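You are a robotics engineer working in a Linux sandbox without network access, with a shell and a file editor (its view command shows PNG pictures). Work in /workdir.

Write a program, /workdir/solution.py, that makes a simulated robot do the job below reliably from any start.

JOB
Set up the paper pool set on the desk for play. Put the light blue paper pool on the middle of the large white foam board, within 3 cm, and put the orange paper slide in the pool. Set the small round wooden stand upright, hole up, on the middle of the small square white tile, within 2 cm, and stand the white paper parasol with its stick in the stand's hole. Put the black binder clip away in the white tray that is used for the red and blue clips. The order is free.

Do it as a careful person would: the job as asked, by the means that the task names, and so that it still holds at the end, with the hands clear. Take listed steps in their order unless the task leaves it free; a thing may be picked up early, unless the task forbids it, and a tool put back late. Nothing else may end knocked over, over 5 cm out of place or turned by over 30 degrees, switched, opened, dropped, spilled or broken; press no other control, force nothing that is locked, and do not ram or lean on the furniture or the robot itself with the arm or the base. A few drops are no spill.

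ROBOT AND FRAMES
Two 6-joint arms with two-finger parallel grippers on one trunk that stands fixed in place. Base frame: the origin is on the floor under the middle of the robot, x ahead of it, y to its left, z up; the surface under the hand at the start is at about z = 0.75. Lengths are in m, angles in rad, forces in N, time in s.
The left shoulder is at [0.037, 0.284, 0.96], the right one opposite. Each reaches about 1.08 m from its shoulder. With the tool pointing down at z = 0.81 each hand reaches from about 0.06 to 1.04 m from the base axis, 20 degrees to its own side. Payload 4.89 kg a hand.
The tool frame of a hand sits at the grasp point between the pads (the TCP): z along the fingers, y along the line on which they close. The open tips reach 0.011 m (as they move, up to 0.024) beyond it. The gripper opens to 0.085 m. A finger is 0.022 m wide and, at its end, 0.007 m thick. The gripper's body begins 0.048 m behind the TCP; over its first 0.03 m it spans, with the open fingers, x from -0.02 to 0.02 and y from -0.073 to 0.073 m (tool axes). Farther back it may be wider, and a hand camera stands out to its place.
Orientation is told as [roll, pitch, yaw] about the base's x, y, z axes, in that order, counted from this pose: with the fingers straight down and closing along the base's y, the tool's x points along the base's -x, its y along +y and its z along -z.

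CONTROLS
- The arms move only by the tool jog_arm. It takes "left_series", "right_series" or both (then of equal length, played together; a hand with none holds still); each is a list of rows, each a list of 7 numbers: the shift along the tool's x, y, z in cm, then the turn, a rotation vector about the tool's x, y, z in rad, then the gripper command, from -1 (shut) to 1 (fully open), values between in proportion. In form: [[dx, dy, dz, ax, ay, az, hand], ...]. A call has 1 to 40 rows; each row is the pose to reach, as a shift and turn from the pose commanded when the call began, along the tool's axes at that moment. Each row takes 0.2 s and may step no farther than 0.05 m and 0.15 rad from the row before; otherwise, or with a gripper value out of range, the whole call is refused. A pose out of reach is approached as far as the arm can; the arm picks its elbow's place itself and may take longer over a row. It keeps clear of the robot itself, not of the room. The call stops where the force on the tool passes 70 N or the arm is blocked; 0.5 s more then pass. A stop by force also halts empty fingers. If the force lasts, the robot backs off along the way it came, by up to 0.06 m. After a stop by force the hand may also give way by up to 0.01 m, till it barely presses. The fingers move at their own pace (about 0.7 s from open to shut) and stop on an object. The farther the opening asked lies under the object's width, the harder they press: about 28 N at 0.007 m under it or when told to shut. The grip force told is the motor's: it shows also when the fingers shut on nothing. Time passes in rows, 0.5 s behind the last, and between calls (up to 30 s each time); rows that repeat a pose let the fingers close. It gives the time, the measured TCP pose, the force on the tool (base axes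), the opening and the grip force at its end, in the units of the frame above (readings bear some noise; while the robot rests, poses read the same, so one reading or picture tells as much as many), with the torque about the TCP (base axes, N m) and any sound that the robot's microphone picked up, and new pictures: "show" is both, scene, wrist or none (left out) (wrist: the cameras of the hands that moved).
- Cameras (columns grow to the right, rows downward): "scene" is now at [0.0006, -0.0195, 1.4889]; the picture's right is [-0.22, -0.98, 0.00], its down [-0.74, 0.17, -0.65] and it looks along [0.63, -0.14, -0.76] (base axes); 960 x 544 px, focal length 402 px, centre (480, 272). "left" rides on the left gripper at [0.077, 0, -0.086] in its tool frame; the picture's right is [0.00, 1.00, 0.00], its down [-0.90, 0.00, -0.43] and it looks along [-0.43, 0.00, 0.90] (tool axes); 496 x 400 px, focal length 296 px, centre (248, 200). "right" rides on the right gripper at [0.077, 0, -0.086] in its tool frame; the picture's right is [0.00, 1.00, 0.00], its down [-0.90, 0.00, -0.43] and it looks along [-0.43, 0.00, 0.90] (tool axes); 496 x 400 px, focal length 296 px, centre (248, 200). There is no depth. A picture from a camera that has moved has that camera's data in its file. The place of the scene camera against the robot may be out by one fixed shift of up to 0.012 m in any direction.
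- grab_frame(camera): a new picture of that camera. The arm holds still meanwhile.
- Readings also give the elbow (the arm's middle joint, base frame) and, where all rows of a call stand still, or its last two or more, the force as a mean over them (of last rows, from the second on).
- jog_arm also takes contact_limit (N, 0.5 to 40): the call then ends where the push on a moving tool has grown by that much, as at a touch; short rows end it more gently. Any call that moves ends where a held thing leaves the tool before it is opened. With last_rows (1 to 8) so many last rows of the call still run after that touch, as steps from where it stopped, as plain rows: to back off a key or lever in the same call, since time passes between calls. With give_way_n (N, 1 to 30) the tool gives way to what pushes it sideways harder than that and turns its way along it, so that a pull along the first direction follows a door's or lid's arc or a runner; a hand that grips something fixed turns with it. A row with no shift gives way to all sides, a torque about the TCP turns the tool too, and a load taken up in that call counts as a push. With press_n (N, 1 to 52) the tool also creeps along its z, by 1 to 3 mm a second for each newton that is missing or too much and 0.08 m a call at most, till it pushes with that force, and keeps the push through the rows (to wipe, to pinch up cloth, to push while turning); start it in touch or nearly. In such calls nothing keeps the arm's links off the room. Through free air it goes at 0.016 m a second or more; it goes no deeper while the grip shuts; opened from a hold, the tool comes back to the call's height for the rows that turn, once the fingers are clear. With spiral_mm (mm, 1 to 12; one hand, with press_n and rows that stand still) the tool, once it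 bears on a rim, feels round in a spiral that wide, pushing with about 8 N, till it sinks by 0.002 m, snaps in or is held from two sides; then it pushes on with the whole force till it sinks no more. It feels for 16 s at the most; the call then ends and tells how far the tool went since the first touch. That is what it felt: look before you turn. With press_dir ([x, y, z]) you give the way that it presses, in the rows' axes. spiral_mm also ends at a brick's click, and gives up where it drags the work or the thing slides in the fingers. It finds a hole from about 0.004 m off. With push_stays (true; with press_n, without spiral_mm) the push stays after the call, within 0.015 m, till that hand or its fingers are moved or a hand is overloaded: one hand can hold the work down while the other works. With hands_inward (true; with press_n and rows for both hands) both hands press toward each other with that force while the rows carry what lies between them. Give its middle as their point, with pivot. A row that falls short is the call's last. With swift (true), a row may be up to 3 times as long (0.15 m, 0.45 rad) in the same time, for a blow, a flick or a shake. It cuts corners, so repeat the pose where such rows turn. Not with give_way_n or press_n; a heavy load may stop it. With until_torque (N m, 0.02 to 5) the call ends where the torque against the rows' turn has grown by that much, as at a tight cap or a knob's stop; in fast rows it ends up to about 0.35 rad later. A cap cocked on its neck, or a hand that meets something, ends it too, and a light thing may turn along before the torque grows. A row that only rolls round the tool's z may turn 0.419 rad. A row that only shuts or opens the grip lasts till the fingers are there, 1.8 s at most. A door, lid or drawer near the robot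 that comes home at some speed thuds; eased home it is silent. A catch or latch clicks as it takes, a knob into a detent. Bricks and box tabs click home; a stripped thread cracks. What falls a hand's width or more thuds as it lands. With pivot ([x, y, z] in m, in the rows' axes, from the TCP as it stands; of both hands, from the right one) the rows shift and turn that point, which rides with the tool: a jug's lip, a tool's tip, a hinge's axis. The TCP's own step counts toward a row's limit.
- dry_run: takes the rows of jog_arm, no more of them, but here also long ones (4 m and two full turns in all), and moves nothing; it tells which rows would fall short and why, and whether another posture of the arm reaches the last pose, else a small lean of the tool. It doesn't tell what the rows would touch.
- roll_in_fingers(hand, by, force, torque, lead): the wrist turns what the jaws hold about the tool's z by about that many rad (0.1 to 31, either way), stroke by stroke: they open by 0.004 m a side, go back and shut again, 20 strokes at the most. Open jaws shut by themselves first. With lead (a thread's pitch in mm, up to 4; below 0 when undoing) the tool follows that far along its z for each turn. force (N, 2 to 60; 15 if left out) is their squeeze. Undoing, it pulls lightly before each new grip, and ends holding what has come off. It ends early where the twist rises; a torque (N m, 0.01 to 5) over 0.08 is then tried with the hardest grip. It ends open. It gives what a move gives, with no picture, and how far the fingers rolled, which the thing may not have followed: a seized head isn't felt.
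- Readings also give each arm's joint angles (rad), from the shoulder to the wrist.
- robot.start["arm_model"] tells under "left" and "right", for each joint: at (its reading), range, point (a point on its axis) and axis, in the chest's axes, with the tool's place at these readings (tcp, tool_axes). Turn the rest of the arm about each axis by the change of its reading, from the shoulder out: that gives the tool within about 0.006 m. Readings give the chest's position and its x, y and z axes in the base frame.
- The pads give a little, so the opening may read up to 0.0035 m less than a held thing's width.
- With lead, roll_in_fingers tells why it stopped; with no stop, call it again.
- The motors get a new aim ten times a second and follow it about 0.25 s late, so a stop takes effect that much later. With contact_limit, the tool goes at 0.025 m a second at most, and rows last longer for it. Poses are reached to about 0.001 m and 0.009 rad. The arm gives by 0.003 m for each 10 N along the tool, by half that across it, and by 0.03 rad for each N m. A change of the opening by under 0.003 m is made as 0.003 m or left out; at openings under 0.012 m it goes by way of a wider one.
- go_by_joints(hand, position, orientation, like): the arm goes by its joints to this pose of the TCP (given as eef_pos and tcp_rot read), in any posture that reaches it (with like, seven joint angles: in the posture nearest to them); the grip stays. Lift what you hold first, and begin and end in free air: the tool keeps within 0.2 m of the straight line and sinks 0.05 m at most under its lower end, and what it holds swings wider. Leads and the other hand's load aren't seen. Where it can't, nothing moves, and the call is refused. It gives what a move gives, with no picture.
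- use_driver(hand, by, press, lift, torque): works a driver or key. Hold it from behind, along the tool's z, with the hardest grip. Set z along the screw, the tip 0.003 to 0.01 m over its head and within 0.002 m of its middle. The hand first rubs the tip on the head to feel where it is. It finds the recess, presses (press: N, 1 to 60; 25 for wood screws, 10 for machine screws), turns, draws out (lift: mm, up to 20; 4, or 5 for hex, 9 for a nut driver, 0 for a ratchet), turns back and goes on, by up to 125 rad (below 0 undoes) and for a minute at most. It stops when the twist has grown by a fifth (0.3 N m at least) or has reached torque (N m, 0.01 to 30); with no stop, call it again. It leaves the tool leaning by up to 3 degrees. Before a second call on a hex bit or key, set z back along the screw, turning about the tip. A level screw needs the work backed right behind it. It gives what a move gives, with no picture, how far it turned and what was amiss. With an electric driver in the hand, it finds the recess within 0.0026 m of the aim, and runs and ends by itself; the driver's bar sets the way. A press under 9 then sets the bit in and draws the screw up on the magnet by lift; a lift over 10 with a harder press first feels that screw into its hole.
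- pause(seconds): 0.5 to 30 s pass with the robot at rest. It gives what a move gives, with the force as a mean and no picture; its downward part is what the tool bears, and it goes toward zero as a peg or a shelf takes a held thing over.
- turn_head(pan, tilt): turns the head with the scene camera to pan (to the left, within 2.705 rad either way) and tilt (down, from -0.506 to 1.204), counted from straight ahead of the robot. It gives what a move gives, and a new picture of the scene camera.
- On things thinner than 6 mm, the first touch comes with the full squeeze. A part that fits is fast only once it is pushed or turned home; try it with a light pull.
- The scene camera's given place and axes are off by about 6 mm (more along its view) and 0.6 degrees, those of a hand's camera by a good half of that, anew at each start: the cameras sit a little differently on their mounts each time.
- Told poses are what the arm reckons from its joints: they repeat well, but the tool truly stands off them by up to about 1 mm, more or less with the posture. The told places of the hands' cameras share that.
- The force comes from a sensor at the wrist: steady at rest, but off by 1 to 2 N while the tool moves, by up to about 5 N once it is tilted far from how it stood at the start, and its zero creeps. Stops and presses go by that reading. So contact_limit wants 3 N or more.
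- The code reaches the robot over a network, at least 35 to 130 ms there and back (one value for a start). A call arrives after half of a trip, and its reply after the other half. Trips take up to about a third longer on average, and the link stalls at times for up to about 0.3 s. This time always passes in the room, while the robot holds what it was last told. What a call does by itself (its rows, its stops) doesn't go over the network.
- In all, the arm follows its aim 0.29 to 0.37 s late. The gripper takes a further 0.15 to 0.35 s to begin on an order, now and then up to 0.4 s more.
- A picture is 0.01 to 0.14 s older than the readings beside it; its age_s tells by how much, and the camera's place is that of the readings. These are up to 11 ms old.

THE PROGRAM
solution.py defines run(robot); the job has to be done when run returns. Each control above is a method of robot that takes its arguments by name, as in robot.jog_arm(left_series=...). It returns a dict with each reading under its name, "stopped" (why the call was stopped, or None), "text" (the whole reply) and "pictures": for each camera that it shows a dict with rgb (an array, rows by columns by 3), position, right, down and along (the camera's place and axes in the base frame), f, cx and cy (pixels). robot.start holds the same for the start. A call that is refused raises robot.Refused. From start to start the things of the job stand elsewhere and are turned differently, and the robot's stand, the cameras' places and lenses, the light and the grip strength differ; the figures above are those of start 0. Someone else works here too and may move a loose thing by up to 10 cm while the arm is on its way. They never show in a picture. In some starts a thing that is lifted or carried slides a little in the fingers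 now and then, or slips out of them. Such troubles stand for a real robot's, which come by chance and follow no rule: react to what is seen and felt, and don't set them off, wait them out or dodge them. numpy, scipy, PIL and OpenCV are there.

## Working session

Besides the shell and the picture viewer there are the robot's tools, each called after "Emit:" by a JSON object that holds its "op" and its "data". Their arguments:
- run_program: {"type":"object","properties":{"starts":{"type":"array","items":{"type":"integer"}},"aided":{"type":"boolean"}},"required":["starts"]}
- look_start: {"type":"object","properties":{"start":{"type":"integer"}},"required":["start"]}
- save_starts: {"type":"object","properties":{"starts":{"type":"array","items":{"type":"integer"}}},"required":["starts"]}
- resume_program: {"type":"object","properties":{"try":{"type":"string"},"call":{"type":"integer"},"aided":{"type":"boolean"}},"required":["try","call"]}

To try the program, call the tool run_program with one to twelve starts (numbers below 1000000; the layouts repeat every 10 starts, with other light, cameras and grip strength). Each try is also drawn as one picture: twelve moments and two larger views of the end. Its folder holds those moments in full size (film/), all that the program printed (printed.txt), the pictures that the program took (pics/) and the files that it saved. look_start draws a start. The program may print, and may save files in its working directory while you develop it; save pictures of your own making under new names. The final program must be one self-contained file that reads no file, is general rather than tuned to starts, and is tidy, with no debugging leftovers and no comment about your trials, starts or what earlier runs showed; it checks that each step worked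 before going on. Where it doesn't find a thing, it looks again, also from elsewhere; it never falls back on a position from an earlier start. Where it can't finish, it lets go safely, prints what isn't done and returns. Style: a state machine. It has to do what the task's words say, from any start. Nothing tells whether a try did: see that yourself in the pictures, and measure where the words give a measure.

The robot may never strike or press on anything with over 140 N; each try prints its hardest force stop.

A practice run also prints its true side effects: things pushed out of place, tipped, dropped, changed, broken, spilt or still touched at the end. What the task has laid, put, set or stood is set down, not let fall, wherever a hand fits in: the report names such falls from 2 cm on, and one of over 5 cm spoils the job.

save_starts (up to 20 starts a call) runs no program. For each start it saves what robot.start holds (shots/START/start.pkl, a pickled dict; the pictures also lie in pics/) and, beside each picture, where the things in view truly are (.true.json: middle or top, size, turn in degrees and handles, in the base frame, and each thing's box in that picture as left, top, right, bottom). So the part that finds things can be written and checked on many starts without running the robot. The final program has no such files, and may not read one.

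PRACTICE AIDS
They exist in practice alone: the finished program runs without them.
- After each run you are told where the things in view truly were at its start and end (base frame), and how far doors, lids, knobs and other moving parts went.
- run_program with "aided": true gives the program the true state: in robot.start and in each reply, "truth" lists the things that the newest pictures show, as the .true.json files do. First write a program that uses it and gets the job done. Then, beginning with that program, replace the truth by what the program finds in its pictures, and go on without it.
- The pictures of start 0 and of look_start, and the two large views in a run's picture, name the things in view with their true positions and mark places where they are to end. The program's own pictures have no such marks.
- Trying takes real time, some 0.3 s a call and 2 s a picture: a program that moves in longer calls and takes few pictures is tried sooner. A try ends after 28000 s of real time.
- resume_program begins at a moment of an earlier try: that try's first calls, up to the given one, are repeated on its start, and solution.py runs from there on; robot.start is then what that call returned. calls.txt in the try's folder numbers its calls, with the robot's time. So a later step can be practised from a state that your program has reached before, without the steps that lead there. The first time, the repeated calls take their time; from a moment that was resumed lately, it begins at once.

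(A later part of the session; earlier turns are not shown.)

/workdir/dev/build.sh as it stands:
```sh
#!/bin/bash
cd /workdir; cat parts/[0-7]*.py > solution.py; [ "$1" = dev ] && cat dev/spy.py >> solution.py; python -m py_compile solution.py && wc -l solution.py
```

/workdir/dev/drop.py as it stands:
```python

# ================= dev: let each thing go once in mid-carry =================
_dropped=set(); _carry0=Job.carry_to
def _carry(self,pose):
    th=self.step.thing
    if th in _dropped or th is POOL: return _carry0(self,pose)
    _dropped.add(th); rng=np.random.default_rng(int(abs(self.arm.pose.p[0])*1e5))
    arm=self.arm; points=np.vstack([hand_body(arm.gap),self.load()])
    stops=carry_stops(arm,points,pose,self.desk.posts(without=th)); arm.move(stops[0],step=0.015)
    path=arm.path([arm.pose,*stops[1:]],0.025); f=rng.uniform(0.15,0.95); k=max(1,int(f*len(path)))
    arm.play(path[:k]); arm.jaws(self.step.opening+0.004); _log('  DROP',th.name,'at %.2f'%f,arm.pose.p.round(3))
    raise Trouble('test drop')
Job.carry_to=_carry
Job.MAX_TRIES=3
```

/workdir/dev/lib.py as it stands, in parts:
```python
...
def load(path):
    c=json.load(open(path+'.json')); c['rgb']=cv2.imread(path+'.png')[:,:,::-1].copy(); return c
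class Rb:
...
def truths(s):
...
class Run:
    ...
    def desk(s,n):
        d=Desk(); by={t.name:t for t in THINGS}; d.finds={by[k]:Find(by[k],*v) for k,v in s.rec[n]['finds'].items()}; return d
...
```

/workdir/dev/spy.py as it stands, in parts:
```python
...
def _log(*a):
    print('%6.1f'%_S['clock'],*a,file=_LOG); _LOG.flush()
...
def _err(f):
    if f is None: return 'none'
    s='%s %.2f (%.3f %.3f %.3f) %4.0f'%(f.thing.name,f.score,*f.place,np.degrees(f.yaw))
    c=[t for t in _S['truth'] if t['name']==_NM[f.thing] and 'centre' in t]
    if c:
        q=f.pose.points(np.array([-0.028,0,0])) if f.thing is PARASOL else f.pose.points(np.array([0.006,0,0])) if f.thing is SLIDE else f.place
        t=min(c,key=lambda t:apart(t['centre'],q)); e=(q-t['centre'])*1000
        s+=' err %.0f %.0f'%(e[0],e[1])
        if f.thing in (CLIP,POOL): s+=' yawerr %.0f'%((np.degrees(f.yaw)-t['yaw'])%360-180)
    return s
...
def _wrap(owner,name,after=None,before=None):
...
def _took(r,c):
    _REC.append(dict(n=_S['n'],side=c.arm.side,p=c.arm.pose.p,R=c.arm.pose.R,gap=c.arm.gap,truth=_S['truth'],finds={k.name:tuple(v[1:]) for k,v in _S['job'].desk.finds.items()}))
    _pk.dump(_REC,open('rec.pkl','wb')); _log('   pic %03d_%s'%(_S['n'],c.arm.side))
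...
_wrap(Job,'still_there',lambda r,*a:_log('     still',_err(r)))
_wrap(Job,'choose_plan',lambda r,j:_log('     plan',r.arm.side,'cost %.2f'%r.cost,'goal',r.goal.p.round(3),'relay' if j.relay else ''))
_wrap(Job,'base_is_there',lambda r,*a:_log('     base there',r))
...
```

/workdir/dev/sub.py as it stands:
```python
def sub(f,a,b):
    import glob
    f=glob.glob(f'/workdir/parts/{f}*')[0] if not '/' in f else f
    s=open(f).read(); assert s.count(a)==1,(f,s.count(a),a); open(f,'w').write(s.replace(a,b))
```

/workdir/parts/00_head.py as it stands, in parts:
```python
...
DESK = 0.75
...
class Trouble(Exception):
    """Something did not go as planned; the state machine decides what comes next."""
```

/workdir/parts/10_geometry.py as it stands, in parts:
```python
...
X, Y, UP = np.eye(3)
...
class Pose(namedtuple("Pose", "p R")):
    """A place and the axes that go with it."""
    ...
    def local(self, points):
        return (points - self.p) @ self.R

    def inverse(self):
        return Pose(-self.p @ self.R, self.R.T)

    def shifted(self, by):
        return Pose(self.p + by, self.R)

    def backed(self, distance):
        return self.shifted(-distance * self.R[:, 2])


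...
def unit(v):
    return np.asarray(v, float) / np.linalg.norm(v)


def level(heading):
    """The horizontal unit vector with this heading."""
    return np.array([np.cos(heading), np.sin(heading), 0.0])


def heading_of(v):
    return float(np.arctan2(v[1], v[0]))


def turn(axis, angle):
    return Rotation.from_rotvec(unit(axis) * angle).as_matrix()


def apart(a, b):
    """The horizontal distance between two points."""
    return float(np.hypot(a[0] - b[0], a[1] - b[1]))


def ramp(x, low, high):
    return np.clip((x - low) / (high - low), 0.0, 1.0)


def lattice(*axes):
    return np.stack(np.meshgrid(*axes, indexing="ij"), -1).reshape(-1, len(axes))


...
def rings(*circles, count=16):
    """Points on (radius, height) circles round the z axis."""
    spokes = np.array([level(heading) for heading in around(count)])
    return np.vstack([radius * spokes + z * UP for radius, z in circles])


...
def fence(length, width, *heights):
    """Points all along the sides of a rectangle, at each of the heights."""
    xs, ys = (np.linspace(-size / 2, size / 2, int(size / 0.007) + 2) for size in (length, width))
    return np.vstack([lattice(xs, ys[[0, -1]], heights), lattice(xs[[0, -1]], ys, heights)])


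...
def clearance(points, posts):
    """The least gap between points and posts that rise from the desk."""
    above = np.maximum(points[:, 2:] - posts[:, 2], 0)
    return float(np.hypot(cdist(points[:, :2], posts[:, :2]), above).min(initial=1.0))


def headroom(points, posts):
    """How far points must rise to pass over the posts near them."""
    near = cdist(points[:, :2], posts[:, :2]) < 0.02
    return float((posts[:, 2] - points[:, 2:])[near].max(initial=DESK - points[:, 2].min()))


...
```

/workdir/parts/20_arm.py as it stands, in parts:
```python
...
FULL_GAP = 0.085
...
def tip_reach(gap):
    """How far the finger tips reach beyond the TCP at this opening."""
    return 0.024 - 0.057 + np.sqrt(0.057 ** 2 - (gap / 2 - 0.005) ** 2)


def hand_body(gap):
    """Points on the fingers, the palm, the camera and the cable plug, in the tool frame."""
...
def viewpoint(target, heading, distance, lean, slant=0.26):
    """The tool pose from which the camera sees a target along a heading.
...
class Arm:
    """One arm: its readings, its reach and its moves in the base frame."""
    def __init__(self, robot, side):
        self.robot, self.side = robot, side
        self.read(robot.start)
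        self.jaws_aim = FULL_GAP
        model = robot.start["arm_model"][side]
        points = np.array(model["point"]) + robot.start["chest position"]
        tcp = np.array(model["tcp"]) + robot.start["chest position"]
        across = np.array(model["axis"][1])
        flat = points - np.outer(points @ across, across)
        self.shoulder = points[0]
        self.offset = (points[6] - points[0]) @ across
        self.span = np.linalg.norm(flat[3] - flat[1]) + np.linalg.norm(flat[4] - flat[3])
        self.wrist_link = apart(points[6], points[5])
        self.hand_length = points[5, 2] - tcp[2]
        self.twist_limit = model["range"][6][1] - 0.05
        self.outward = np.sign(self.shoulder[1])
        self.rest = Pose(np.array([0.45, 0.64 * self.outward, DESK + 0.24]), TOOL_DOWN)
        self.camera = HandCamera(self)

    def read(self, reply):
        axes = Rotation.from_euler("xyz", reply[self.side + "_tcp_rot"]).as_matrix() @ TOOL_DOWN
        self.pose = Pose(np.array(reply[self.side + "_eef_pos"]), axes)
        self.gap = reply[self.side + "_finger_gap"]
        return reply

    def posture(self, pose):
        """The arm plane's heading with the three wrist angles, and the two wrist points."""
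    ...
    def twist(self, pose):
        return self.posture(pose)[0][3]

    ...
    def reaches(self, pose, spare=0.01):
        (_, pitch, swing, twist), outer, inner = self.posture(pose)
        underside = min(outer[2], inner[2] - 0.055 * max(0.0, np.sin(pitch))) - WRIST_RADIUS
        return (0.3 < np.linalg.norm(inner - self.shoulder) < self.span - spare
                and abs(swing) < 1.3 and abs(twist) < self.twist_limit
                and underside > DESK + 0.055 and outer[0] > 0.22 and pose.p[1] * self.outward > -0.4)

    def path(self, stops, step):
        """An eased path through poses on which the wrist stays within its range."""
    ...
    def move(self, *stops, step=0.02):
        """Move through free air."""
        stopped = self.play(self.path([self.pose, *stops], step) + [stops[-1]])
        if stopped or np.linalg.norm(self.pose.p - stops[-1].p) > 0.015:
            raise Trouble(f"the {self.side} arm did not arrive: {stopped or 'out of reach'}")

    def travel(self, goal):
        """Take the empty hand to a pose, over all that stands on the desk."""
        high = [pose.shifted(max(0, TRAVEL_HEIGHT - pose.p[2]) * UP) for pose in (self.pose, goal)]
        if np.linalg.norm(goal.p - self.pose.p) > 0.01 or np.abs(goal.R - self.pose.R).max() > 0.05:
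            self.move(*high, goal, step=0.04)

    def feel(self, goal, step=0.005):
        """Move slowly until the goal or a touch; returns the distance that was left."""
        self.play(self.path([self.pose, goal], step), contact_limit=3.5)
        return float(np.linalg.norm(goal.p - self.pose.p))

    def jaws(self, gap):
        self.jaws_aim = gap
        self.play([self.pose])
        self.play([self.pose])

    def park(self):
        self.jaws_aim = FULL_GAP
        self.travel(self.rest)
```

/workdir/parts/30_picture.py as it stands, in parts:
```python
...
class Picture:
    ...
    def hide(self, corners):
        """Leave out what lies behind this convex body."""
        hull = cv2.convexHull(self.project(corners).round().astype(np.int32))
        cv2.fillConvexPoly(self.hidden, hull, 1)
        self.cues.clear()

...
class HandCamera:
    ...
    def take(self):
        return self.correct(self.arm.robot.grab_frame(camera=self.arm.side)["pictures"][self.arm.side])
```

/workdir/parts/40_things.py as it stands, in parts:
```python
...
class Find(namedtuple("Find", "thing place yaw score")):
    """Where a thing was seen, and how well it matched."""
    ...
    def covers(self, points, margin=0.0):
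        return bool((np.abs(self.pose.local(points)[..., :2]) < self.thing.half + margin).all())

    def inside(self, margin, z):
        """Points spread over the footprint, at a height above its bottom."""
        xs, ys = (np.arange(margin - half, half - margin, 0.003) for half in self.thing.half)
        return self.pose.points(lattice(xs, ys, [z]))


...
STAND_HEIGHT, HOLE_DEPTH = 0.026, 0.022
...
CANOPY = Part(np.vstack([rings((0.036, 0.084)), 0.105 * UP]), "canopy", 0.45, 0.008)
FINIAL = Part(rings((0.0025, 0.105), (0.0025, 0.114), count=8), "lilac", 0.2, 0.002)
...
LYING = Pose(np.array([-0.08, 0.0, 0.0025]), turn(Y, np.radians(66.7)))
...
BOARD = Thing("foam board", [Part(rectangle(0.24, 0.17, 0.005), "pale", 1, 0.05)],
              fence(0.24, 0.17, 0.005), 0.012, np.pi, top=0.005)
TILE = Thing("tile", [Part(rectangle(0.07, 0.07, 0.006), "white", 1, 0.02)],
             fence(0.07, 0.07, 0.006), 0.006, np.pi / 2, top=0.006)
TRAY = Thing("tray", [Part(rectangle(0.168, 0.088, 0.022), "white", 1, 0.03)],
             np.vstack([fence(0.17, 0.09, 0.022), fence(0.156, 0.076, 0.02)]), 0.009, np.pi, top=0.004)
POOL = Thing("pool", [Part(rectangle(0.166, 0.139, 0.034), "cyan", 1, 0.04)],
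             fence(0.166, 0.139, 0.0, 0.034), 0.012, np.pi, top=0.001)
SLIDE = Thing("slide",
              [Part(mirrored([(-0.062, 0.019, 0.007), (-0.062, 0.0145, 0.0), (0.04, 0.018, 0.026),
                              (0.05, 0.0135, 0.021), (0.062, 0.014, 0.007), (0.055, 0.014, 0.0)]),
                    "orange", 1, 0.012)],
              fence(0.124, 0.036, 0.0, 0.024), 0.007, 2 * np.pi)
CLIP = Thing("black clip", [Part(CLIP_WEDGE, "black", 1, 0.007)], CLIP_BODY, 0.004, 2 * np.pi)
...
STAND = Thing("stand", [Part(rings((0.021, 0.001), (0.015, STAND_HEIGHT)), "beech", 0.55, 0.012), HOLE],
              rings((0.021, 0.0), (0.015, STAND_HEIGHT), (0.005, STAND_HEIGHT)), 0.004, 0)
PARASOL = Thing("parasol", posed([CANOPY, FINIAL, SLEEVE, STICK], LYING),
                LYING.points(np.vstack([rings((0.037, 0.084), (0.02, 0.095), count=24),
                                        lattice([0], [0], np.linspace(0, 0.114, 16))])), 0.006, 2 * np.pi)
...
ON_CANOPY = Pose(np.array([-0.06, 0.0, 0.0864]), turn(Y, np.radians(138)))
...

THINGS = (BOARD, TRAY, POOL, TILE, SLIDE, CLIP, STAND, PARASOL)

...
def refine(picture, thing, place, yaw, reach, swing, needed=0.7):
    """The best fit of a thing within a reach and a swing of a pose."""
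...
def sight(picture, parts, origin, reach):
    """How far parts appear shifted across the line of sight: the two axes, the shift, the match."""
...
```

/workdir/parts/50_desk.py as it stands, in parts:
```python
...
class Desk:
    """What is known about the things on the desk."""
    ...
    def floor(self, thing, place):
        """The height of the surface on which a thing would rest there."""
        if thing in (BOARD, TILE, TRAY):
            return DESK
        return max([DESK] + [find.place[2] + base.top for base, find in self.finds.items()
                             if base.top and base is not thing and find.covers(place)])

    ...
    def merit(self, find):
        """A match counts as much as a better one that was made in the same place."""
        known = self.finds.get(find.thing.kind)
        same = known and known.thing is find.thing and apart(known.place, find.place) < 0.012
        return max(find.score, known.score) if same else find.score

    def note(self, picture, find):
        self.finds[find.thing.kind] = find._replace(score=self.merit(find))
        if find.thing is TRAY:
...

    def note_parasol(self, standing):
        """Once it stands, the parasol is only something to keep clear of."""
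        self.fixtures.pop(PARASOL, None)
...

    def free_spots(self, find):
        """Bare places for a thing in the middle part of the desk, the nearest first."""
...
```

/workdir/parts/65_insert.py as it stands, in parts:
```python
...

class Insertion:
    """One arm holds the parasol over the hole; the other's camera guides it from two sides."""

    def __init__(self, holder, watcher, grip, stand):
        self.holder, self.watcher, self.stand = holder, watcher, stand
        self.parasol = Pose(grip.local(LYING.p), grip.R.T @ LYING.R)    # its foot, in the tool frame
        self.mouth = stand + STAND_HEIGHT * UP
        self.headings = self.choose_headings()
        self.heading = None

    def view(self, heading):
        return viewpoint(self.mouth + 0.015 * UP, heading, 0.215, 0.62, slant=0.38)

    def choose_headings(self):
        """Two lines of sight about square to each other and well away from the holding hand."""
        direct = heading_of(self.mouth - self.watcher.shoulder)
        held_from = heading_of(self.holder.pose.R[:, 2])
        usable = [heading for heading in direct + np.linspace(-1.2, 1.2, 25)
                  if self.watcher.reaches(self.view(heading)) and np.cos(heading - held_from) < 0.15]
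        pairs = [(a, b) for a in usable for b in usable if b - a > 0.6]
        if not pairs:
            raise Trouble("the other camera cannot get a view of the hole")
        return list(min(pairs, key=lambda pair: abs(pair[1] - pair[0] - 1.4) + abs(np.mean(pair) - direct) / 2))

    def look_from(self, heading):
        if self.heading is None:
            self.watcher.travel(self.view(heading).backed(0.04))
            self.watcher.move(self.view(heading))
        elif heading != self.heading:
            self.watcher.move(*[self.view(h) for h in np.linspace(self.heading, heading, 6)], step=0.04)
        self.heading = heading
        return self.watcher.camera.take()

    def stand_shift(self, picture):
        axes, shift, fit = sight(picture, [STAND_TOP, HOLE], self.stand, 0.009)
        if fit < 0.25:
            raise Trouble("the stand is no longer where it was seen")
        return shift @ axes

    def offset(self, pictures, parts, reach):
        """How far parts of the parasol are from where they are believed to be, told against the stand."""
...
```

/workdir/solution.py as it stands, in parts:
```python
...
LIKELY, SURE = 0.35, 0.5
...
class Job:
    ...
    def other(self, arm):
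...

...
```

```bash
cd /workdir; cat > parts/60_steps.py <<'E'
# ---------------------------------------------------------------- the steps of the job

Grip = namedtuple("Grip", "pose effort")
"""A tool pose in a thing's own frame, and how much less it is liked than the best."""


def pinches(point, closing, down, width, leans, effort=0.0):
    """Grips with the finger tips at a point, leaning in the plane of the pads."""
    grips = []
    for lean in leans:
        z = turn(closing, lean) @ down
        tips = point - 0.011 * abs(np.sin(lean)) * down
        for y in (closing, -closing):
            axes = np.column_stack([np.cross(y, z), y, z])
            grips.append(Grip(Pose(tips - tip_reach(width) * z, axes), effort + 2 * abs(lean)))
    return grips


def pinches_all_round(height, width, leans):
    return [grip for heading in around(16)[:8]
            for grip in pinches(height * UP, level(heading), -UP, width, leans)]


class Step:
    """Putting one thing on or into its base."""

    words = thing = base = None
    opening = None      # of the jaws before and after the grip
    held = None         # the least and the most that the jaws are open while they hold the thing
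    tolerance = None    # how far the thing may end from the middle of the base
    press = 0.001       # how far the hand may go on below where the thing should land
    proofs = 1          # how many views must show the thing in place

    def grips(self, posture):
        raise NotImplementedError

    def goals(self, desk):
        """The poses in which the thing may end: on the middle of the base and in line with it."""
        base = desk.finds[self.base]
        return [Pose(base.place + self.base.top * UP, turn(UP, base.yaw + yaw)) for yaw in around(2)]

    def allows(self, desk, arm, put):
        """Whether an arm can finish the step with its tool at this pose."""
        return True

    def in_place(self, find, base):
        return apart(find.place, base.place) < self.tolerance

    def is_done(self, desk, picture):
        base = desk.finds[self.base]
        find = desk.spot(picture, self.thing, base.place, self.base.radius)
        if not find or desk.merit(find) < SURE:
            return False
        desk.note(picture, find)
        return find.thing is self.thing and self.in_place(find, base)


class PoolStep(Step):
    words, thing, base = "put the pool on the middle of the board", POOL, BOARD
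    opening, held, tolerance = 0.03, (0.0005, 0.008), 0.02

    def grips(self, posture):
        """By the middle of a wall, rather a long one."""
        for outward, distance, effort in ((Y, 0.067, 0), (-Y, 0.067, 0), (X, 0.081, 1), (-X, 0.081, 1)):
            down = -unit(UP + 0.05 * outward)
            yield from pinches(distance * outward + 0.015 * UP, np.cross(down, np.cross(outward, UP)),
                               down, 0.0, (0, 0.2, -0.2, 0.4, -0.4), effort)


class SlideStep(Step):
    words, thing, base = "put the slide in the pool", SLIDE, POOL
    opening, held, press = 0.02, (0.0005, 0.008), -0.001

    def grips(self, posture):
        """By one of the side rails, which flare outward from the sloping bed."""
        bed = turn(Y, np.radians(-10.3))
        for side in (1, -1):
            rail = bed @ turn(X, -side * np.radians(28))
            root = np.array([0.009, side * 0.0132, 0.0134])
            yield from pinches(root + 0.001 * rail[:, 2], rail[:, 1], -rail[:, 2], 0.0, (0, 0.2, -0.2))

    def goals(self, desk):
        """Along the pool, a little aside to leave room for the leaning hand."""
        return [goal.shifted(aside * goal.R[:, 1])
                for goal in super().goals(desk) for aside in (0.016, -0.016)]

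    def in_place(self, find, base):
        return base.covers(find.body, 0.002)


class ClipStep(Step):
    words, thing, base = "put the black clip in the tray", CLIP, TRAY
    opening, held = 0.044, (0.01, 0.038)

    def grips(self, posture):
        """By its two ends or, if it stands on one of them, above its wires."""
        if posture is CLIP:
            return pinches(0.003 * UP, Y, -UP, 0.032, (0, 0.25, -0.25, 0.5, -0.5))
        return pinches_all_round(0.024, 0.016, (0,))

    def goals(self, desk):
        """The roomiest places between the clips that are there."""
        tray = desk.finds[TRAY]
        posts = np.vstack([tray.body, desk.fixtures[TRAY]])
        needs = np.vstack([CLIP.body, fence(0.022, self.opening + 0.014, 0.003)])
        spots = lattice(np.arange(-0.06, 0.061, 0.003), [-0.004, 0, 0.004], [TRAY.top])
        poses = [tray.pose @ Pose(spot, turn(UP, half + yaw))
                 for spot in spots for half in around(2) for yaw in (-0.5, -0.25, 0, 0.25, 0.5)]
        room = np.array([clearance(pose.points(needs), posts) for pose in poses])
        return [poses[k] for k in np.argsort(-room)[:6] if room[k] > room.max() - 0.001]

    def in_place(self, find, base):
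        return base.covers(find.place, -0.01)

    def is_done(self, desk, picture):
        """A clip that has come to stand on end or to lean in the tray shows only as a black patch."""
        patch = picture.values("black", desk.finds[TRAY].inside(0.004, 0.012)) > 0.9
        return super().is_done(desk, picture) or (CLIP in desk.handled and patch.sum() > 14)


class StandStep(Step):
    words, thing, base = "set the stand upright on the middle of the tile", STAND, TILE
    opening, held, tolerance = 0.048, (0.018, 0.033), 0.012

    def grips(self, posture):
        """By its waist; if it lies on its side, with the hand leaning over its top end."""
        if posture is STAND:
            return pinches_all_round(0.011, 0.022, (0, 0.3, -0.3))
        return pinches(0.005 * X + 0.003 * UP, Y, -UP, 0.022, (0.6, 0.75))

    def goals(self, desk):
        return [Pose(desk.finds[TILE].place + TILE.top * UP, turn(UP, yaw)) for yaw in around(8)]


class ParasolStep(Step):
    words, thing, base = "stand the parasol in the stand's hole", PARASOL, STAND
    opening, held, proofs = 0.03, (0.0015, 0.007), 2

    def grips(self, posture):
        """By the stick, short of the canopy, with the finger tips just past it."""
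        rest, leans = (LYING, (0.07, 0.14, 0.21, 0.35, 0.5)) if posture is PARASOL else (ON_CANOPY, (0.5, 0.7))
        for lean in leans:
            down = turn(Y, -lean) @ -UP
            yield from pinches(rest.points(0.038 * UP) + 0.006 * down, Y, down, 0.0, (0,), 5 * lean)

    def goals(self, desk):
        """Upright with its foot on the mouth of the hole, held from any side."""
        mouth = desk.finds[STAND].place + STAND_HEIGHT * UP
        return [Pose(mouth, turn(UP, yaw)) @ LYING.inverse() for yaw in around(36)]

    def allows(self, desk, arm, put):
        return bool(watching_headings(arm.partner, desk.finds[STAND].place, put))

    def is_done(self, desk, picture):
        foot = desk.finds[STAND].place + (STAND_HEIGHT - HOLE_DEPTH) * UP
        _, _, fit = sight(picture, [CANOPY, FINIAL], foot, 0.022)
        return fit > LIKELY


STEPS = (PoolStep(), SlideStep(), ClipStep(), StandStep(), ParasolStep())


def groundwork(step):
    """The steps that bring this step's base to its place."""
    return [other for other in STEPS if other.thing is step.base]


# ---------------------------------------------------------------- planning

HOVER = 0.065

Plan = namedtuple("Plan", "arm grip hold load put relay cost")
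"""How a thing is to be moved.

grip is the tool's pose on the thing as it lies, and hold the same on the thing
once it is righted. load is the thing's body in the tool frame, and put the
tool's pose at the goal. A relay only takes the thing to a better place for picking.
"""


class Planner:
    """Chooses the arm, the grip and the goal for moving a step's thing."""

    def __init__(self, step, desk, busy):
        self.step, self.desk, self.busy = step, desk, busy
        self.posts = desk.posts(without=step.thing)
        self.hand = hand_body(step.opening)
        self.bulk = self.hand[self.hand[:, 2] < -0.03]

    def strain(self, arm, pose):
        """The cost of having the tool there; infinite where it cannot be."""
        if (not all(arm.reaches(near) for near in (pose, pose.shifted(HOVER * UP)))
                or pose.points(self.bulk)[:, 2].min() < DESK + 0.012):
            return np.inf
        stretch, wrist_height = arm.stretch(pose), arm.posture(pose)[2][2] - DESK
        return 0.5 * stretch + 3 * max(0.0, stretch - 0.75) + 15 * max(0.0, 0.18 - wrist_height)

    def crowding(self, pose):
        """A cost that grows as the hand comes close to other things."""
        return 4 * ramp(clearance(pose.points(self.hand), self.posts), 0.014, 0.002) ** 2

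    def best(self, find, goals, relay):
        """The best way from a find to one of the goals; None if there is none."""
        best, least = None, np.inf
        for grip, effort in sorted(self.step.grips(find.thing), key=lambda grip: grip.effort):
            pick, hold = find.pose @ grip, find.thing.righting @ grip
            for arm in (self.busy, self.busy.partner):
                cost = effort + self.strain(arm, pick) + 0.15 * abs(arm.twist(pick)) + 0.4 * (arm is not self.busy)
                if cost < least:
                    cost += self.crowding(pick)
                for put in [goal @ hold for goal in goals if cost < least]:
                    total = cost + self.strain(arm, put) + 0.2 * abs(arm.twist(put) - arm.twist(pick))
                    if total < least:
                        total += self.crowding(put)
                    if total < least and (relay or self.step.allows(self.desk, arm, put)):
                        best, least = Plan(arm, grip, hold, grip.local(find.thing.body), put, relay, total), total
        return best

    def plan(self):
        """Straight to the goal if an arm can do that, else by way of a free spot on the desk."""
        thing = self.step.thing
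        find, goals = self.desk.finds[thing], self.step.goals(self.desk)
        plan = self.best(find, goals, relay=False)
        for spot in self.desk.free_spots(find)[:4]:
            if not plan:
                halts = [Find(thing, spot, yaw, 0.0) for yaw in around(8)]
                useful = [halt.pose for halt in halts if self.best(halt, goals, relay=False)]
                plan = self.best(find, useful, relay=True)
        if not plan:
            raise Trouble(f"no arm can move the {thing.name} from where it is")
        return plan


def carry_stops(arm, points, goal, posts):
    """The lowest way to take the hand with its load (points) from here to above a goal pose."""
    start, routes = arm.pose, []
    across = level(heading_of(goal.p - start.p) + np.pi / 2)
    poses = arm.path([start, goal], 0.01)
    middle = poses[len(poses) // 2]
    for bend in (0.0, 0.07, -0.07, 0.14, -0.14):
        stops = [start, middle.shifted(bend * across), goal]
        if bend == 0 or (arm.reaches(stops[1]) and 0.45 < stops[1].p[0] < 0.85):
            lift = max(headroom(pose.points(points), posts) for pose in arm.path(stops, 0.02))
            lift = max(lift + 0.009, 0.02)
            routes.append((lift + 0.08 * abs(bend), [stop.shifted(lift * UP) for stop in stops]))
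    return min(routes, key=lambda route: route[0])[1]


E
python - <<'E'
exec(open('dev/sub.py').read())
sub('65','''class Insertion:
    """One arm holds the parasol over the hole; the other's camera guides it from two sides."""

    def __init__(self, holder, watcher, grip, stand):
        self.holder, self.watcher, self.stand = holder, watcher, stand
        self.parasol = Pose(grip.local(LYING.p), grip.R.T @ LYING.R)    # its foot, in the tool frame
        self.mouth = stand + STAND_HEIGHT * UP
        self.headings = self.choose_headings()
        self.heading = None

    def view(self, heading):
        return viewpoint(self.mouth + 0.015 * UP, heading, 0.215, 0.62, slant=0.38)

    def choose_headings(self):
        """Two lines of sight about square to each other and well away from the holding hand."""
        direct = heading_of(self.mouth - self.watcher.shoulder)
        held_from = heading_of(self.holder.pose.R[:, 2])
        usable = [heading for heading in direct + np.linspace(-1.2, 1.2, 25)
                  if self.watcher.reaches(self.view(heading)) and np.cos(heading - held_from) < 0.15]
        pairs = [(a, b) for a in usable for b in usable if b - a > 0.6]
        if not pairs:
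            raise Trouble("the other camera cannot get a view of the hole")
        return list(min(pairs, key=lambda pair: abs(pair[1] - pair[0] - 1.4) + abs(np.mean(pair) - direct) / 2))

    def look_from(self, heading):
        if self.heading is None:
            self.watcher.travel(self.view(heading).backed(0.04))
            self.watcher.move(self.view(heading))
        elif heading != self.heading:
            self.watcher.move(*[self.view(h) for h in np.linspace(self.heading, heading, 6)], step=0.04)
        self.heading = heading
        return self.watcher.camera.take()
''','''def hole_view(stand, heading):
    return viewpoint(stand + (STAND_HEIGHT + 0.015) * UP, heading, 0.215, 0.62, slant=0.38)


def watching_headings(watcher, stand, holding):
    """Two lines of sight on the hole, about square to each other and well away from the holding hand."""
    direct = heading_of(stand - watcher.shoulder)
    held_from = heading_of(holding.R[:, 2])
    usable = [heading for heading in direct + np.linspace(-1.2, 1.2, 25)
              if np.cos(heading - held_from) < 0.15 and watcher.reaches(hole_view(stand, heading))]
    pairs = [[a, b] for a in usable for b in usable if b - a > 0.6]
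    return min(pairs, default=[], key=lambda pair: abs(pair[1] - pair[0] - 1.4) + abs(np.mean(pair) - direct) / 2)


class Insertion:
    """One arm holds the parasol over the hole; the other's camera guides it from two sides."""

    def __init__(self, plan, stand):
        self.holder, self.watcher, self.stand = plan.arm, plan.arm.partner, stand
        self.parasol = plan.hold.inverse() @ LYING      # its foot and axes, in the tool frame
        self.mouth = stand + STAND_HEIGHT * UP
        self.headings = watching_headings(self.watcher, stand, plan.put)
        self.heading = None

    def look_from(self, heading):
        view = hole_view(self.stand, heading)
        if self.heading is None:
            self.watcher.travel(view.backed(0.04))
            self.watcher.move(view)
        elif heading != self.heading:
            arc = [hole_view(self.stand, between) for between in np.linspace(self.heading, heading, 6)]
            self.watcher.move(*arc, step=0.04)
        self.heading = heading
        return self.watcher.camera.take()
''')
sub('20','''        self.robot, self.side = robot, side
''','''        self.robot, self.side = robot, side
        self.partner = None
''')
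sub('40','''THINGS = (''','''STANDING_PARASOL = rings((0.05, 0.094), (0.03, 0.104), (0.012, 0.119), count=24)

THINGS = (''')
E
cat > parts/70_job.py <<'E'
# ---------------------------------------------------------------- the state machine

class State(Enum):
    SURVEY = auto()
    NEXT_STEP = auto()
    INSPECT = auto()
    PICK = auto()
    CARRY = auto()
    SET_DOWN = auto()
    INSERT = auto()
    RELEASE = auto()
    RECOVER = auto()
    FINISH = auto()
    END = auto()


class Job:
    """Each state is a method of the same name that returns the next state."""

    OVERVIEW = [(0.52, -0.25), (0.8, -0.22), (0.8, 0.15), (0.52, 0.15)]
    MORE_VIEWS = [(0.66, -0.05), (0.45, -0.05), (0.9, -0.03), (0.66, -0.42),
                  (0.45, -0.45), (0.88, -0.35), (0.66, 0.33), (0.88, 0.28)]
    ASIDES = (0.0, 0.9, -0.9)       # glare or a shadow may spoil the view from one side
    MAX_ROUNDS, TRIES_A_ROUND = 4, 2

    def __init__(self, robot):
        self.robot = robot
        left, right = self.arms = Arm(robot, "left"), Arm(robot, "right")
        left.partner, right.partner = right, left
        self.arm = None             # the arm that is out over the desk
        self.desk = Desk()
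        self.round = 0
        self.queue = []             # the steps still to inspect in this round
        self.settled = False        # whether this round has found everything in order so far
        self.done = set()
        self.tries = Counter()
        self.step = None
        self.plan = None            # set while the fingers are at a thing
        self.origin = None          # the tool pose at which the held thing was taken

    def run(self):
        state = State.SURVEY
        while state is not State.END:
            try:
                state = getattr(self, state.name.lower())()
            except (Trouble, self.robot.Refused) as trouble:
                print(f"{state.name}: {trouble}")
                state = {State.RECOVER: State.FINISH, State.FINISH: State.END}.get(state, State.RECOVER)
        for step in STEPS:
            print("done:" if step in self.done else "NOT done:", step.words)

    # ------------------------------------------------------------ looking

    def use(self, arm):
        """Make room for an arm by parking the other one."""
        if arm is not self.arm:
            arm.partner.park()
            self.arm = arm
        return arm

    def look_at(self, place, distance, lean=0.0, aside=0.0):
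        """A picture of a place, by the arm that is out if it reaches it well."""
        views = []
        for arm in self.arms:
            heading = heading_of(place - arm.shoulder) + aside
            for more in (0.0, 0.15, 0.3, 0.45, 0.6):
                pose = viewpoint(place, heading, distance + 0.1 * max(0, more - 0.2), lean + more)
                if arm.reaches(pose, spare=0.05):
                    views.append((more + 0.3 * arm.stretch(pose) + 0.25 * (arm is not self.arm), arm, pose))
        if not views:
            raise Trouble("a place is out of the cameras' reach")
        _, arm, pose = min(views, key=lambda view: view[0])
        self.use(arm).jaws_aim = FULL_GAP
        arm.travel(pose)
        return arm.camera.take()

    def overview(self, spot):
        return self.look_at(np.array([*spot, DESK]), 0.36)

    def guesses(self, thing):
        """Places where a thing may be: the last known one, then what a search of the desk shows."""
        spots = self.OVERVIEW + self.MORE_VIEWS
        if thing in self.desk.finds:
            last = self.desk.finds[thing].place
            spots = sorted(spots, key=lambda spot: apart(spot, last))
            yield last
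        for spot in spots:
            find = self.desk.spot(self.overview(spot), thing)
            if find:
                yield find.place

    def locate(self, thing, first_view, lean=0.0):
        """Find a thing and have it in the middle of a close picture, which is returned."""
        distance = max(0.25 + 0.07 * lean, 2.4 * thing.radius)
        for place in self.guesses(thing):
            for earlier_views, aside in enumerate(np.roll(self.ASIDES, -first_view)):
                picture = self.look_at(place, distance, max(lean, abs(aside) / 6), aside)
                find = self.desk.spot(picture, thing, place)
                if find and apart(find.place, place) < 0.06 and self.desk.merit(find) > SURE:
                    self.desk.note(picture, find)
                    return picture
                if find:
                    place = find.place
                elif earlier_views:
                    break
        self.desk.finds.pop(thing, None)
        raise Trouble(f"the {thing.name} was not found")

    def seen_done(self, step):
        """Whether enough views of the step's base show its thing in place."""
        lean = 0.45 if step.base in (TILE, STAND) else 0.0
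        proofs = 0
        for view in range(len(self.ASIDES)):
            proofs += step.is_done(self.desk, self.locate(step.base, view, lean))
            if proofs == step.proofs or not (proofs or step.thing in self.desk.handled):
                break
        if step.thing is PARASOL:
            self.desk.note_parasol(standing=proofs == step.proofs)
        return proofs == step.proofs

    def still_there(self, needed):
        """Fit the step's thing anew from where the hand is; it must be where it was."""
        was = self.desk.finds[self.step.thing]
        find = refine(self.arm.camera.take(), was.thing, was.place, was.yaw, 0.006, 0.12, needed)
        if find.score < 0.25:
            raise Trouble(f"the {was.thing.name} is no longer where it was seen")
        return find

    def base_is_there(self):
        """Whether the step's base still shows where it was seen, as far as the load lets it be seen."""
        base = self.desk.finds[self.step.base]
        picture = self.arm.camera.take()
        picture.hide(self.arm.pose.points(self.plan.load))
        values = picture.values("pale", base.inside(0.008, base.thing.top))
        return (values < 0.3).sum() < 0.4 * (~np.isnan(values)).sum() + 20

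    # ------------------------------------------------------------ holding

    def holds(self):
        low, high = self.step.held
        return low < self.arm.gap < high

    def carry_to(self, pose):
        """Take the held thing to just above where the tool has this pose."""
        points = np.vstack([hand_body(self.arm.gap), self.plan.load])
        stops = carry_stops(self.arm, points, pose, self.desk.posts(without=self.step.thing))
        self.arm.move(stops[0], step=0.015)
        self.arm.move(*stops[1:], step=0.025)
        if not self.holds():
            raise Trouble(f"the {self.step.thing.name} has left the fingers")

    # ------------------------------------------------------------ states

    def survey(self):
        """Get a first idea of where everything is."""
        for spot in self.OVERVIEW:
            picture = self.overview(spot)
            for thing in THINGS:
                find, known = self.desk.spot(picture, thing), self.desk.finds.get(thing)
                if find and (not known or find.score > known.score):
                    self.desk.note(picture, find)
        return State.NEXT_STEP

    def next_step(self):
        """Go round the steps until a whole round finds nothing to do; each waits for its groundwork."""
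        if not self.queue:
            if self.settled or self.round == self.MAX_ROUNDS:
                return State.FINISH
            self.round += 1
            self.queue, self.settled = list(STEPS), True
        self.step = self.queue.pop(0)
        return State.INSPECT if self.done.issuperset(groundwork(self.step)) else State.NEXT_STEP

    def inspect(self):
        """See whether the step is done; if not, try it, or leave it to the next round."""
        step = self.step
        self.done.discard(step)
        if self.seen_done(step):
            self.done.add(step)
            return State.NEXT_STEP
        self.settled = False
        covered = step.thing is STAND and PARASOL in self.desk.fixtures
        if covered or self.tries[step] >= self.TRIES_A_ROUND * self.round:
            return State.NEXT_STEP
        self.tries[step] += 1
        self.queue.insert(0, step)
        return State.PICK

    def pick(self):
        """Go down to the thing in stages, with a look at each, and grip it."""
        thing = self.step.thing
        self.locate(thing, first_view=self.tries[self.step] - 1)
        plan = Planner(self.step, self.desk, self.arm).plan()
        arm = self.use(plan.arm)
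        arm.jaws_aim = self.step.opening
        arm.travel((self.desk.finds[thing].pose @ plan.grip).backed(HOVER))
        self.desk.finds[thing] = self.still_there(needed=0.5)
        grasp = self.desk.finds[thing].pose @ plan.grip
        self.plan = plan
        self.desk.handled.add(thing)
        for pose in (grasp.backed(0.03), grasp):
            if arm.feel(pose) > 0.004:
                raise Trouble(f"the fingers met something on the way to the {thing.name}")
            self.still_there(needed=0.15)
        arm.jaws(0.0)
        if not self.holds():
            raise Trouble(f"the jaws did not take the {thing.name}")
        self.origin = arm.pose
        return State.CARRY

    def carry(self):
        self.carry_to(self.plan.put)
        if self.plan.relay:
            return State.SET_DOWN
        if self.step.thing is PARASOL:
            return State.INSERT
        if not self.base_is_there():
            raise Trouble(f"the {self.step.base.name} is no longer where it was seen")
        return State.SET_DOWN

    def set_down(self):
        if self.arm.feel(self.plan.put.shifted(-self.step.press * UP)) > 0.014:
            raise Trouble(f"the {self.step.thing.name} met something above its place")
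        return State.RELEASE

    def insert(self):
        Insertion(self.plan, self.desk.finds[STAND].place).run()
        return State.RELEASE

    def release(self):
        """Open the jaws and draw them back along the fingers, though never downward."""
        arm, thing = self.arm, self.step.thing
        left = arm.pose @ self.plan.hold.inverse()
        place = np.r_[left.p[:2], self.desk.floor(thing, left.p)]
        self.desk.finds[thing] = Find(thing, place, heading_of(left.R[:, 0]), self.desk.finds[thing].score)
        self.plan = self.origin = None
        arm.jaws(self.step.opening)
        back = -arm.pose.R[:, 2]
        arm.move(arm.pose.shifted(0.075 * unit(back * [1, 1, 0]) if back[2] < 0.5 else 0.04 * back))
        arm.partner.park()
        return State.NEXT_STEP

    def recover(self):
        """Put back what is still held, and have the step's groundwork looked at again."""
        self.settled = False
        if self.queue[:1] == [self.step]:
            self.queue[:0] = groundwork(self.step)
        if not self.plan:
            return State.NEXT_STEP
        self.arm.partner.park()
        if self.origin and self.holds():
            try:
                self.carry_to(self.origin)
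                self.arm.feel(self.origin)
            except Trouble as trouble:
                print(f"RECOVER: {trouble}")
        return State.RELEASE

    def finish(self):
        """Let go safely of anything still held, and take both hands away."""
        if self.plan:
            if self.holds():
                self.arm.feel(self.arm.pose.shifted((DESK - self.arm.pose.p[2]) * UP))
            self.release()
        for arm in self.arms:
            arm.park()
        return State.END


def run(robot):
    Job(robot).run()
E
python - <<'E'
exec(open('dev/sub.py').read())
f='/workdir/dev/spy.py'
sub(f,"s='%s %.2f (%.3f %.3f %.3f) %4.0f'%(f.thing.name,","s='%s%s %.2f (%.3f %.3f %.3f) %4.0f'%(f.thing.name,'' if f.thing is f.thing.kind else '*FALLEN',")
sub(f,"_NM[f.thing]","_NM[f.thing.kind]")
sub(f,"_wrap(Job,'choose_plan',lambda r,j:_log('     plan',r.arm.side,'cost %.2f'%r.cost,'goal',r.goal.p.round(3),'relay' if j.relay else ''))","_wrap(Planner,'plan',lambda r,j:_log('     plan',r.arm.side,'cost %.2f'%r.cost,'put',r.put.p.round(3),'relay' if r.relay else ''))")
sub(f,"finds={k.name:tuple(v[1:]) for","postures={k.name:k.postures.index(v.thing) for k,v in _S['job'].desk.finds.items()},finds={k.name:tuple(v[1:]) for")
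f='/workdir/dev/drop.py'
sub(f,"self.load()","self.plan.load"); sub(f,"Job.MAX_TRIES=3","Job.MAX_ROUNDS=3")
E
cat > dev/plan.py <<'E'
exec(open('dev/lib.py').read())
# plan.py seed jitter [any|fall]
rng=np.random.default_rng(int(sys.argv[1]) if len(sys.argv)>1 else 0); jit=float(sys.argv[2]) if len(sys.argv)>2 else 0
mode=sys.argv[3] if len(sys.argv)>3 else ''
for s in range(10):
    rb=Rb(s); J=Job(rb); T=truths(s); J.desk.finds=dict(T); J.arm=J.arms[0]
    tr=T[TRAY].pose
    J.desk.fixtures[TRAY]=np.vstack([(tr@Pose(np.array([x,0,0.004]),turn(UP,np.radians(a)))).points(fence(0.019,0.032,0.02)) for x,a in((-0.055,14),(0.025,-21))])
    print('layout',s)
    for step in STEPS:
        J.step=step; t0=time.time()
        if jit:
            f=J.desk.finds[step.thing]
            if mode=='fall': f=f._replace(thing=f.thing.postures[-1])
            for _ in range(99):
                g=f._replace(place=f.place+jit*level(rng.uniform(0,7)),yaw=f.yaw+(rng.uniform(0,7) if mode else 0))
                if clearance(g.body*[1,1,0],J.desk.posts(without=step.thing))>0.012 and J.desk.floor(step.thing,g.place)==DESK: break
            J.desk.finds[step.thing]=g
        for again in range(3):
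            try: P=Planner(step,J.desk,J.arm); pl=P.plan()
            except Trouble as e: print('   FAIL',e,J.desk.finds[step.thing][1:3]); break
            a=pl.arm; J.arm=a; J.plan=pl
            pick=J.desk.finds[step.thing].pose@pl.grip; put=pl.put; a.pose=pick
            posts=P.posts; hand=P.hand; t1=time.time()
            st=carry_stops(a,np.vstack([hand_body(0.002),pl.load]),put,posts)
            bad=sum(not a.reaches(p,0) for p in a.path(st,0.02))
            extra=''
            if step.thing is PARASOL and not pl.relay:
                I=Insertion(pl,J.desk.finds[STAND].place); extra='H %.0f views %s'%(np.degrees(heading_of(put.R[:,2])),np.degrees(I.headings).round())
            if mode!='fall' or len(step.thing.postures)>1:
              print('  %-10s %-5s cost %.2f lean %2.0f>%2.0f twist %5.2f>%5.2f clr %3.0f %3.0f lift %.3f bend %.2f bad %d t %.1f %s'%(step.thing.name,a.side,pl.cost,np.degrees(np.arccos(-pick.R[2,2])),np.degrees(np.arccos(-put.R[2,2])),a.twist(pick),a.twist(put),1000*clearance(pick.points(hand),posts),1000*clearance(put.points(hand),posts),st[0].p[2]-pick.p[2],apart(st[1].p,(st[0].p+st[2].p)/2),bad,t1-t0,'RELAY' if pl.relay else ''),extra)
            g=put@pl.hold.inverse(); J.desk.finds[step.thing]=Find(step.thing,g.p,heading_of(g.R[:,0]),1)
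            if not pl.relay: break
E
dev/build.sh dev; python dev/plan.py | grep -E "layout|parasol|FAIL|RELAY"; python dev/plan.py 1 0.08 fall
```

```text
1418 solution.py
layout 0
  parasol    right cost 2.08 lean  4>71 twist -2.86>-1.11 clr  93  26 lift 0.022 bend 0.00 bad 0 t 0.1  H 80 views [-85.  -4.]
layout 1
  parasol    right cost 1.93 lean  4>71 twist -2.73>-0.97 clr 113  26 lift 0.020 bend 0.00 bad 0 t 0.1  H 90 views [-85.  -4.]
layout 2
  parasol    right cost 2.42 lean  4>71 twist -2.86>-0.79 clr 234  26 lift 0.020 bend 0.00 bad 0 t 0.1  H 100 views [-94. -14.]
layout 3
  parasol    right cost 1.94 lean  4>71 twist -2.80>-1.29 clr 110  26 lift 0.020 bend 0.00 bad 0 t 0.1  H 90 views [-80.  -0.]
layout 4
  parasol    right cost 2.43 lean  4>71 twist -2.79>-1.24 clr 242  26 lift 0.020 bend 0.00 bad 0 t 0.1  H 90 views [-90.  -9.]
layout 5
  parasol    right cost 2.15 lean  4>71 twist -2.73>-0.98 clr  65  26 lift 0.022 bend 0.00 bad 0 t 0.1  H 90 views [-81.  -1.]
layout 6
  parasol    right cost 1.93 lean  4>71 twist -2.80>-1.34 clr 149  26 lift 0.020 bend 0.00 bad 0 t 0.1  H 70 views [-95. -15.]
layout 7
  parasol    right cost 2.09 lean  4>71 twist -2.73>-1.23 clr 107  26 lift 0.020 bend 0.00 bad 0 t 0.1  H 90 views [-78.   2.]
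layout 8
  parasol    right cost 1.93 lean  4>71 twist -2.86>-1.30 clr 216  26 lift 0.020 bend 0.00 bad 0 t 0.1  H 70 views [-92. -12.]
layout 9
  parasol    right cost 2.05 lean  4>71 twist -2.73>-1.10 clr 179  26 lift 0.020 bend 0.00 bad 0 t 0.1  H 80 views [-88.  -8.]
layout 0
  black clip right cost 1.57 lean  0> 0 twist  1.51> 0.54 clr  63  14 lift 0.034 bend 0.01 bad 0 t 0.3  
  stand      right cost 2.18 lean 34>58 twist -1.48>-1.08 clr  56  18 lift 0.023 bend 0.00 bad 0 t 0.0  
   FAIL no arm can move the parasol from where it is (array([ 0.9296, -0.1811,  0.75  ]), 4.2340031925349475)
layout 1
  black clip left  cost 1.63 lean  0> 0 twist  0.70>-0.56 clr 137  14 lift 0.029 bend 0.00 bad 0 t 0.3  
   FAIL no arm can move the stand from where it is (array([ 0.7417, -0.2269,  0.75  ]), np.float64(-0.01385562402104279))
   FAIL no arm can move the parasol from where it is (array([ 0.9281, -0.282 ,  0.75  ]), 2.4298613059022793)
layout 2
  black clip left  cost 1.58 lean  0> 0 twist -1.27>-2.34 clr  73  14 lift 0.029 bend 0.01 bad 0 t 0.3  
  stand      right cost 3.05 lean 34>58 twist  2.60> 1.43 clr  49  18 lift 0.021 bend 0.00 bad 0 t 0.0  
   FAIL no arm can move the parasol from where it is (array([ 0.8597, -0.1886,  0.75  ]), 5.903781800396086)
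layout 3
  black clip right cost 1.21 lean  0> 0 twist -1.01>-1.31 clr  26  14 lift 0.029 bend 0.00 bad 0 t 0.3  
  stand      right cost 2.21 lean 34>58 twist  0.86> 0.72 clr  20  18 lift 0.021 bend 0.00 bad 0 t 0.0  
   FAIL no arm can move the parasol from where it is (array([ 0.9606, -0.1948,  0.75  ]), 4.033471170650565)
layout 4
  black clip left  cost 1.63 lean  0> 0 twist  0.09> 0.44 clr 173  14 lift 0.033 bend 0.00 bad 0 t 0.3  
  stand      left  cost 3.21 lean 43>49 twist  2.59> 1.82 clr  26  22 lift 0.020 bend 0.07 bad 0 t 0.0  
   FAIL no arm can move the parasol from where it is (array([ 1.0135, -0.1868,  0.75  ]), 6.495984473243679)
layout 5
  black clip left  cost 1.41 lean  0> 0 twist -0.68>-0.85 clr  53  14 lift 0.030 bend 0.00 bad 0 t 0.3  
  stand      right cost 3.18 lean 34>58 twist  1.75> 0.91 clr 140  18 lift 0.020 bend 0.00 bad 0 t 0.0  
   FAIL no arm can move the parasol from where it is (array([ 0.9766, -0.1439,  0.75  ]), 3.842486717395356)
layout 6
  black clip right cost 1.47 lean  0> 0 twist -1.41> 0.04 clr  21  14 lift 0.030 bend 0.00 bad 0 t 0.3  
  stand      right cost 2.05 lean 34>58 twist  1.03> 1.00 clr  28  18 lift 0.025 bend 0.00 bad 0 t 0.0  
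   FAIL no arm can move the parasol from where it is (array([ 0.9585, -0.1992,  0.75  ]), 0.9060254579953777)
layout 7
  black clip right cost 1.20 lean  0> 0 twist  0.12> 1.11 clr  49  14 lift 0.030 bend 0.01 bad 0 t 0.3  
  stand      right cost 3.00 lean 43>49 twist  0.05> 1.63 clr  45  20 lift 0.022 bend 0.00 bad 0 t 0.0  
   FAIL no arm can move the parasol from where it is (array([ 0.996 , -0.1594,  0.75  ]), 4.899119622255904)
layout 8
  black clip right cost 1.40 lean  0> 0 twist  0.94> 1.44 clr  59  14 lift 0.033 bend 0.00 bad 0 t 0.3  
  stand      right cost 1.94 lean 34>58 twist  0.83> 0.88 clr  33  18 lift 0.026 bend 0.00 bad 0 t 0.0  
   FAIL no arm can move the parasol from where it is (array([ 0.824 , -0.1627,  0.75  ]), 1.841078195803274)
layout 9
  black clip right cost 1.25 lean  0> 0 twist -1.53>-1.46 clr  23  14 lift 0.030 bend 0.00 bad 0 t 0.3  
  stand      right cost 2.24 lean 34>58 twist -1.69>-1.09 clr  75  18 lift 0.024 bend 0.00 bad 0 t 0.0  
   FAIL no arm can move the parasol from where it is (array([ 0.8671, -0.1745,  0.75  ]), 3.4134497623222404)/workdir/dev/plan.py:31: RuntimeWarning: invalid value encountered in arccos
  print('  %-10s %-5s cost %.2f lean %2.0f>%2.0f twist %5.2f>%5.2f clr %3.0f %3.0f lift %.3f bend %.2f bad %d t %.1f %s'%(step.thing.name,a.side,pl.cost,np.degrees(np.arccos(-pick.R[2,2])),np.degrees(np.arccos(-put.R[2,2])),a.twist(pick),a.twist(put),1000*clearance(pick.points(hand),posts),1000*clearance(put.points(hand),posts),st[0].p[2]-pick.p[2],apart(st[1].p,(st[0].p+st[2].p)/2),bad,t1-t0,'RELAY' if pl.relay else ''),extra)
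```

```bash
cd /workdir; python - <<'E'
exec(open('dev/sub.py').read())
sub('60','''        rest, leans = (LYING, (0.07, 0.14, 0.21, 0.35, 0.5)) if posture is PARASOL else (ON_CANOPY, (0.5, 0.7))
        for lean in leans:
            down = turn(Y, -lean) @ -UP
            yield from pinches(rest.points(0.038 * UP) + 0.006 * down, Y, down, 0.0, (0,), 5 * lean)
''','''        point = (LYING if posture is PARASOL else ON_CANOPY).points(0.038 * UP)
        for lean in (0.07, 0.14, 0.21, 0.35, 0.5) if posture is PARASOL else (-0.5, -0.7):
            down = turn(Y, -lean) @ -UP
            yield from pinches(point + 0.006 * down, Y, down, 0.0, (0,), 5 * abs(lean))
''')
E
python -W ignore dev/plan.py 1 0.08 fall | grep -v clip
```

```text
layout 0
  stand      right cost 2.18 lean 34>58 twist -1.48>-1.08 clr  56  18 lift 0.023 bend 0.00 bad 0 t 0.0  
  parasol    right cost 3.86 lean 29>43 twist  1.00> 1.75 clr 114  29 lift 0.020 bend 0.00 bad 0 t 0.7 RELAY 
  parasol    right cost 1.88 lean  4>71 twist  1.92>-0.57 clr  54  26 lift 0.020 bend 0.00 bad 0 t 0.9  H 100 views [-85.  -4.]
layout 1
   FAIL no arm can move the stand from where it is (array([ 0.7417, -0.2269,  0.75  ]), np.float64(-0.01385562402104279))
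  parasol    right cost 4.17 lean 29>43 twist -0.72>-1.62 clr 112  36 lift 0.021 bend 0.00 bad 0 t 0.6 RELAY 
  parasol    right cost 1.44 lean  4>71 twist -1.83>-1.24 clr  53  18 lift 0.032 bend 0.00 bad 0 t 0.8  H 80 views [-84.  -3.]
layout 2
  stand      right cost 3.05 lean 34>58 twist  2.60> 1.43 clr  49  18 lift 0.021 bend 0.00 bad 0 t 0.0  
   FAIL no arm can move the parasol from where it is (array([ 0.8597, -0.1886,  0.75  ]), 5.903781800396086)
layout 3
  stand      right cost 2.21 lean 34>58 twist  0.86> 0.72 clr  20  18 lift 0.021 bend 0.00 bad 0 t 0.0  
  parasol    right cost 4.13 lean 29>43 twist  0.80> 1.69 clr 230  33 lift 0.021 bend 0.00 bad 0 t 0.6 RELAY 
  parasol    right cost 2.06 lean  4>71 twist  1.85>-0.49 clr  68  26 lift 0.020 bend 0.00 bad 0 t 0.7  H 120 views [-80.  -0.]
layout 4
  stand      left  cost 3.21 lean 43>49 twist  2.59> 1.82 clr  26  22 lift 0.020 bend 0.07 bad 0 t 0.0  
   FAIL no arm can move the parasol from where it is (array([ 1.0135, -0.1868,  0.75  ]), 6.495984473243679)
layout 5
  stand      right cost 3.18 lean 34>58 twist  1.75> 0.91 clr 140  18 lift 0.020 bend 0.00 bad 0 t 0.0  
  parasol    right cost 4.13 lean 29>43 twist  0.54> 1.84 clr 122  30 lift 0.020 bend 0.00 bad 0 t 0.5 RELAY 
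  parasol    right cost 2.11 lean  4>71 twist  1.96>-0.70 clr  59  26 lift 0.020 bend 0.00 bad 0 t 0.7  H 100 views [-81.  -1.]
layout 6
  stand      right cost 2.05 lean 34>58 twist  1.03> 1.00 clr  28  18 lift 0.025 bend 0.00 bad 0 t 0.0  
   FAIL no arm can move the parasol from where it is (array([ 0.9585, -0.1992,  0.75  ]), 0.9060254579953777)
layout 7
  stand      right cost 3.00 lean 43>49 twist  0.05> 1.63 clr  45  20 lift 0.022 bend 0.00 bad 0 t 0.0  
   FAIL no arm can move the parasol from where it is (array([ 0.996 , -0.1594,  0.75  ]), 4.899119622255904)
layout 8
  stand      right cost 1.94 lean 34>58 twist  0.83> 0.88 clr  33  18 lift 0.026 bend 0.00 bad 0 t 0.0  
  parasol    right cost 3.68 lean 29>43 twist -1.57>-1.62 clr 182  89 lift 0.021 bend 0.00 bad 0 t 0.5 RELAY 
  parasol    right cost 1.32 lean  4>71 twist -1.84>-1.30 clr 121  26 lift 0.020 bend 0.00 bad 0 t 0.7  H 70 views [-92. -12.]
layout 9
  stand      right cost 2.24 lean 34>58 twist -1.69>-1.09 clr  75  18 lift 0.024 bend 0.00 bad 0 t 0.0  
  parasol    right cost 3.61 lean 29>43 twist  0.13>-1.54 clr 121  71 lift 0.020 bend 0.00 bad 0 t 0.5 RELAY 
  parasol    right cost 1.47 lean  4>71 twist -1.76>-1.10 clr  92  26 lift 0.022 bend 0.00 bad 0 t 0.6  H 80 views [-88.  -8.]
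```

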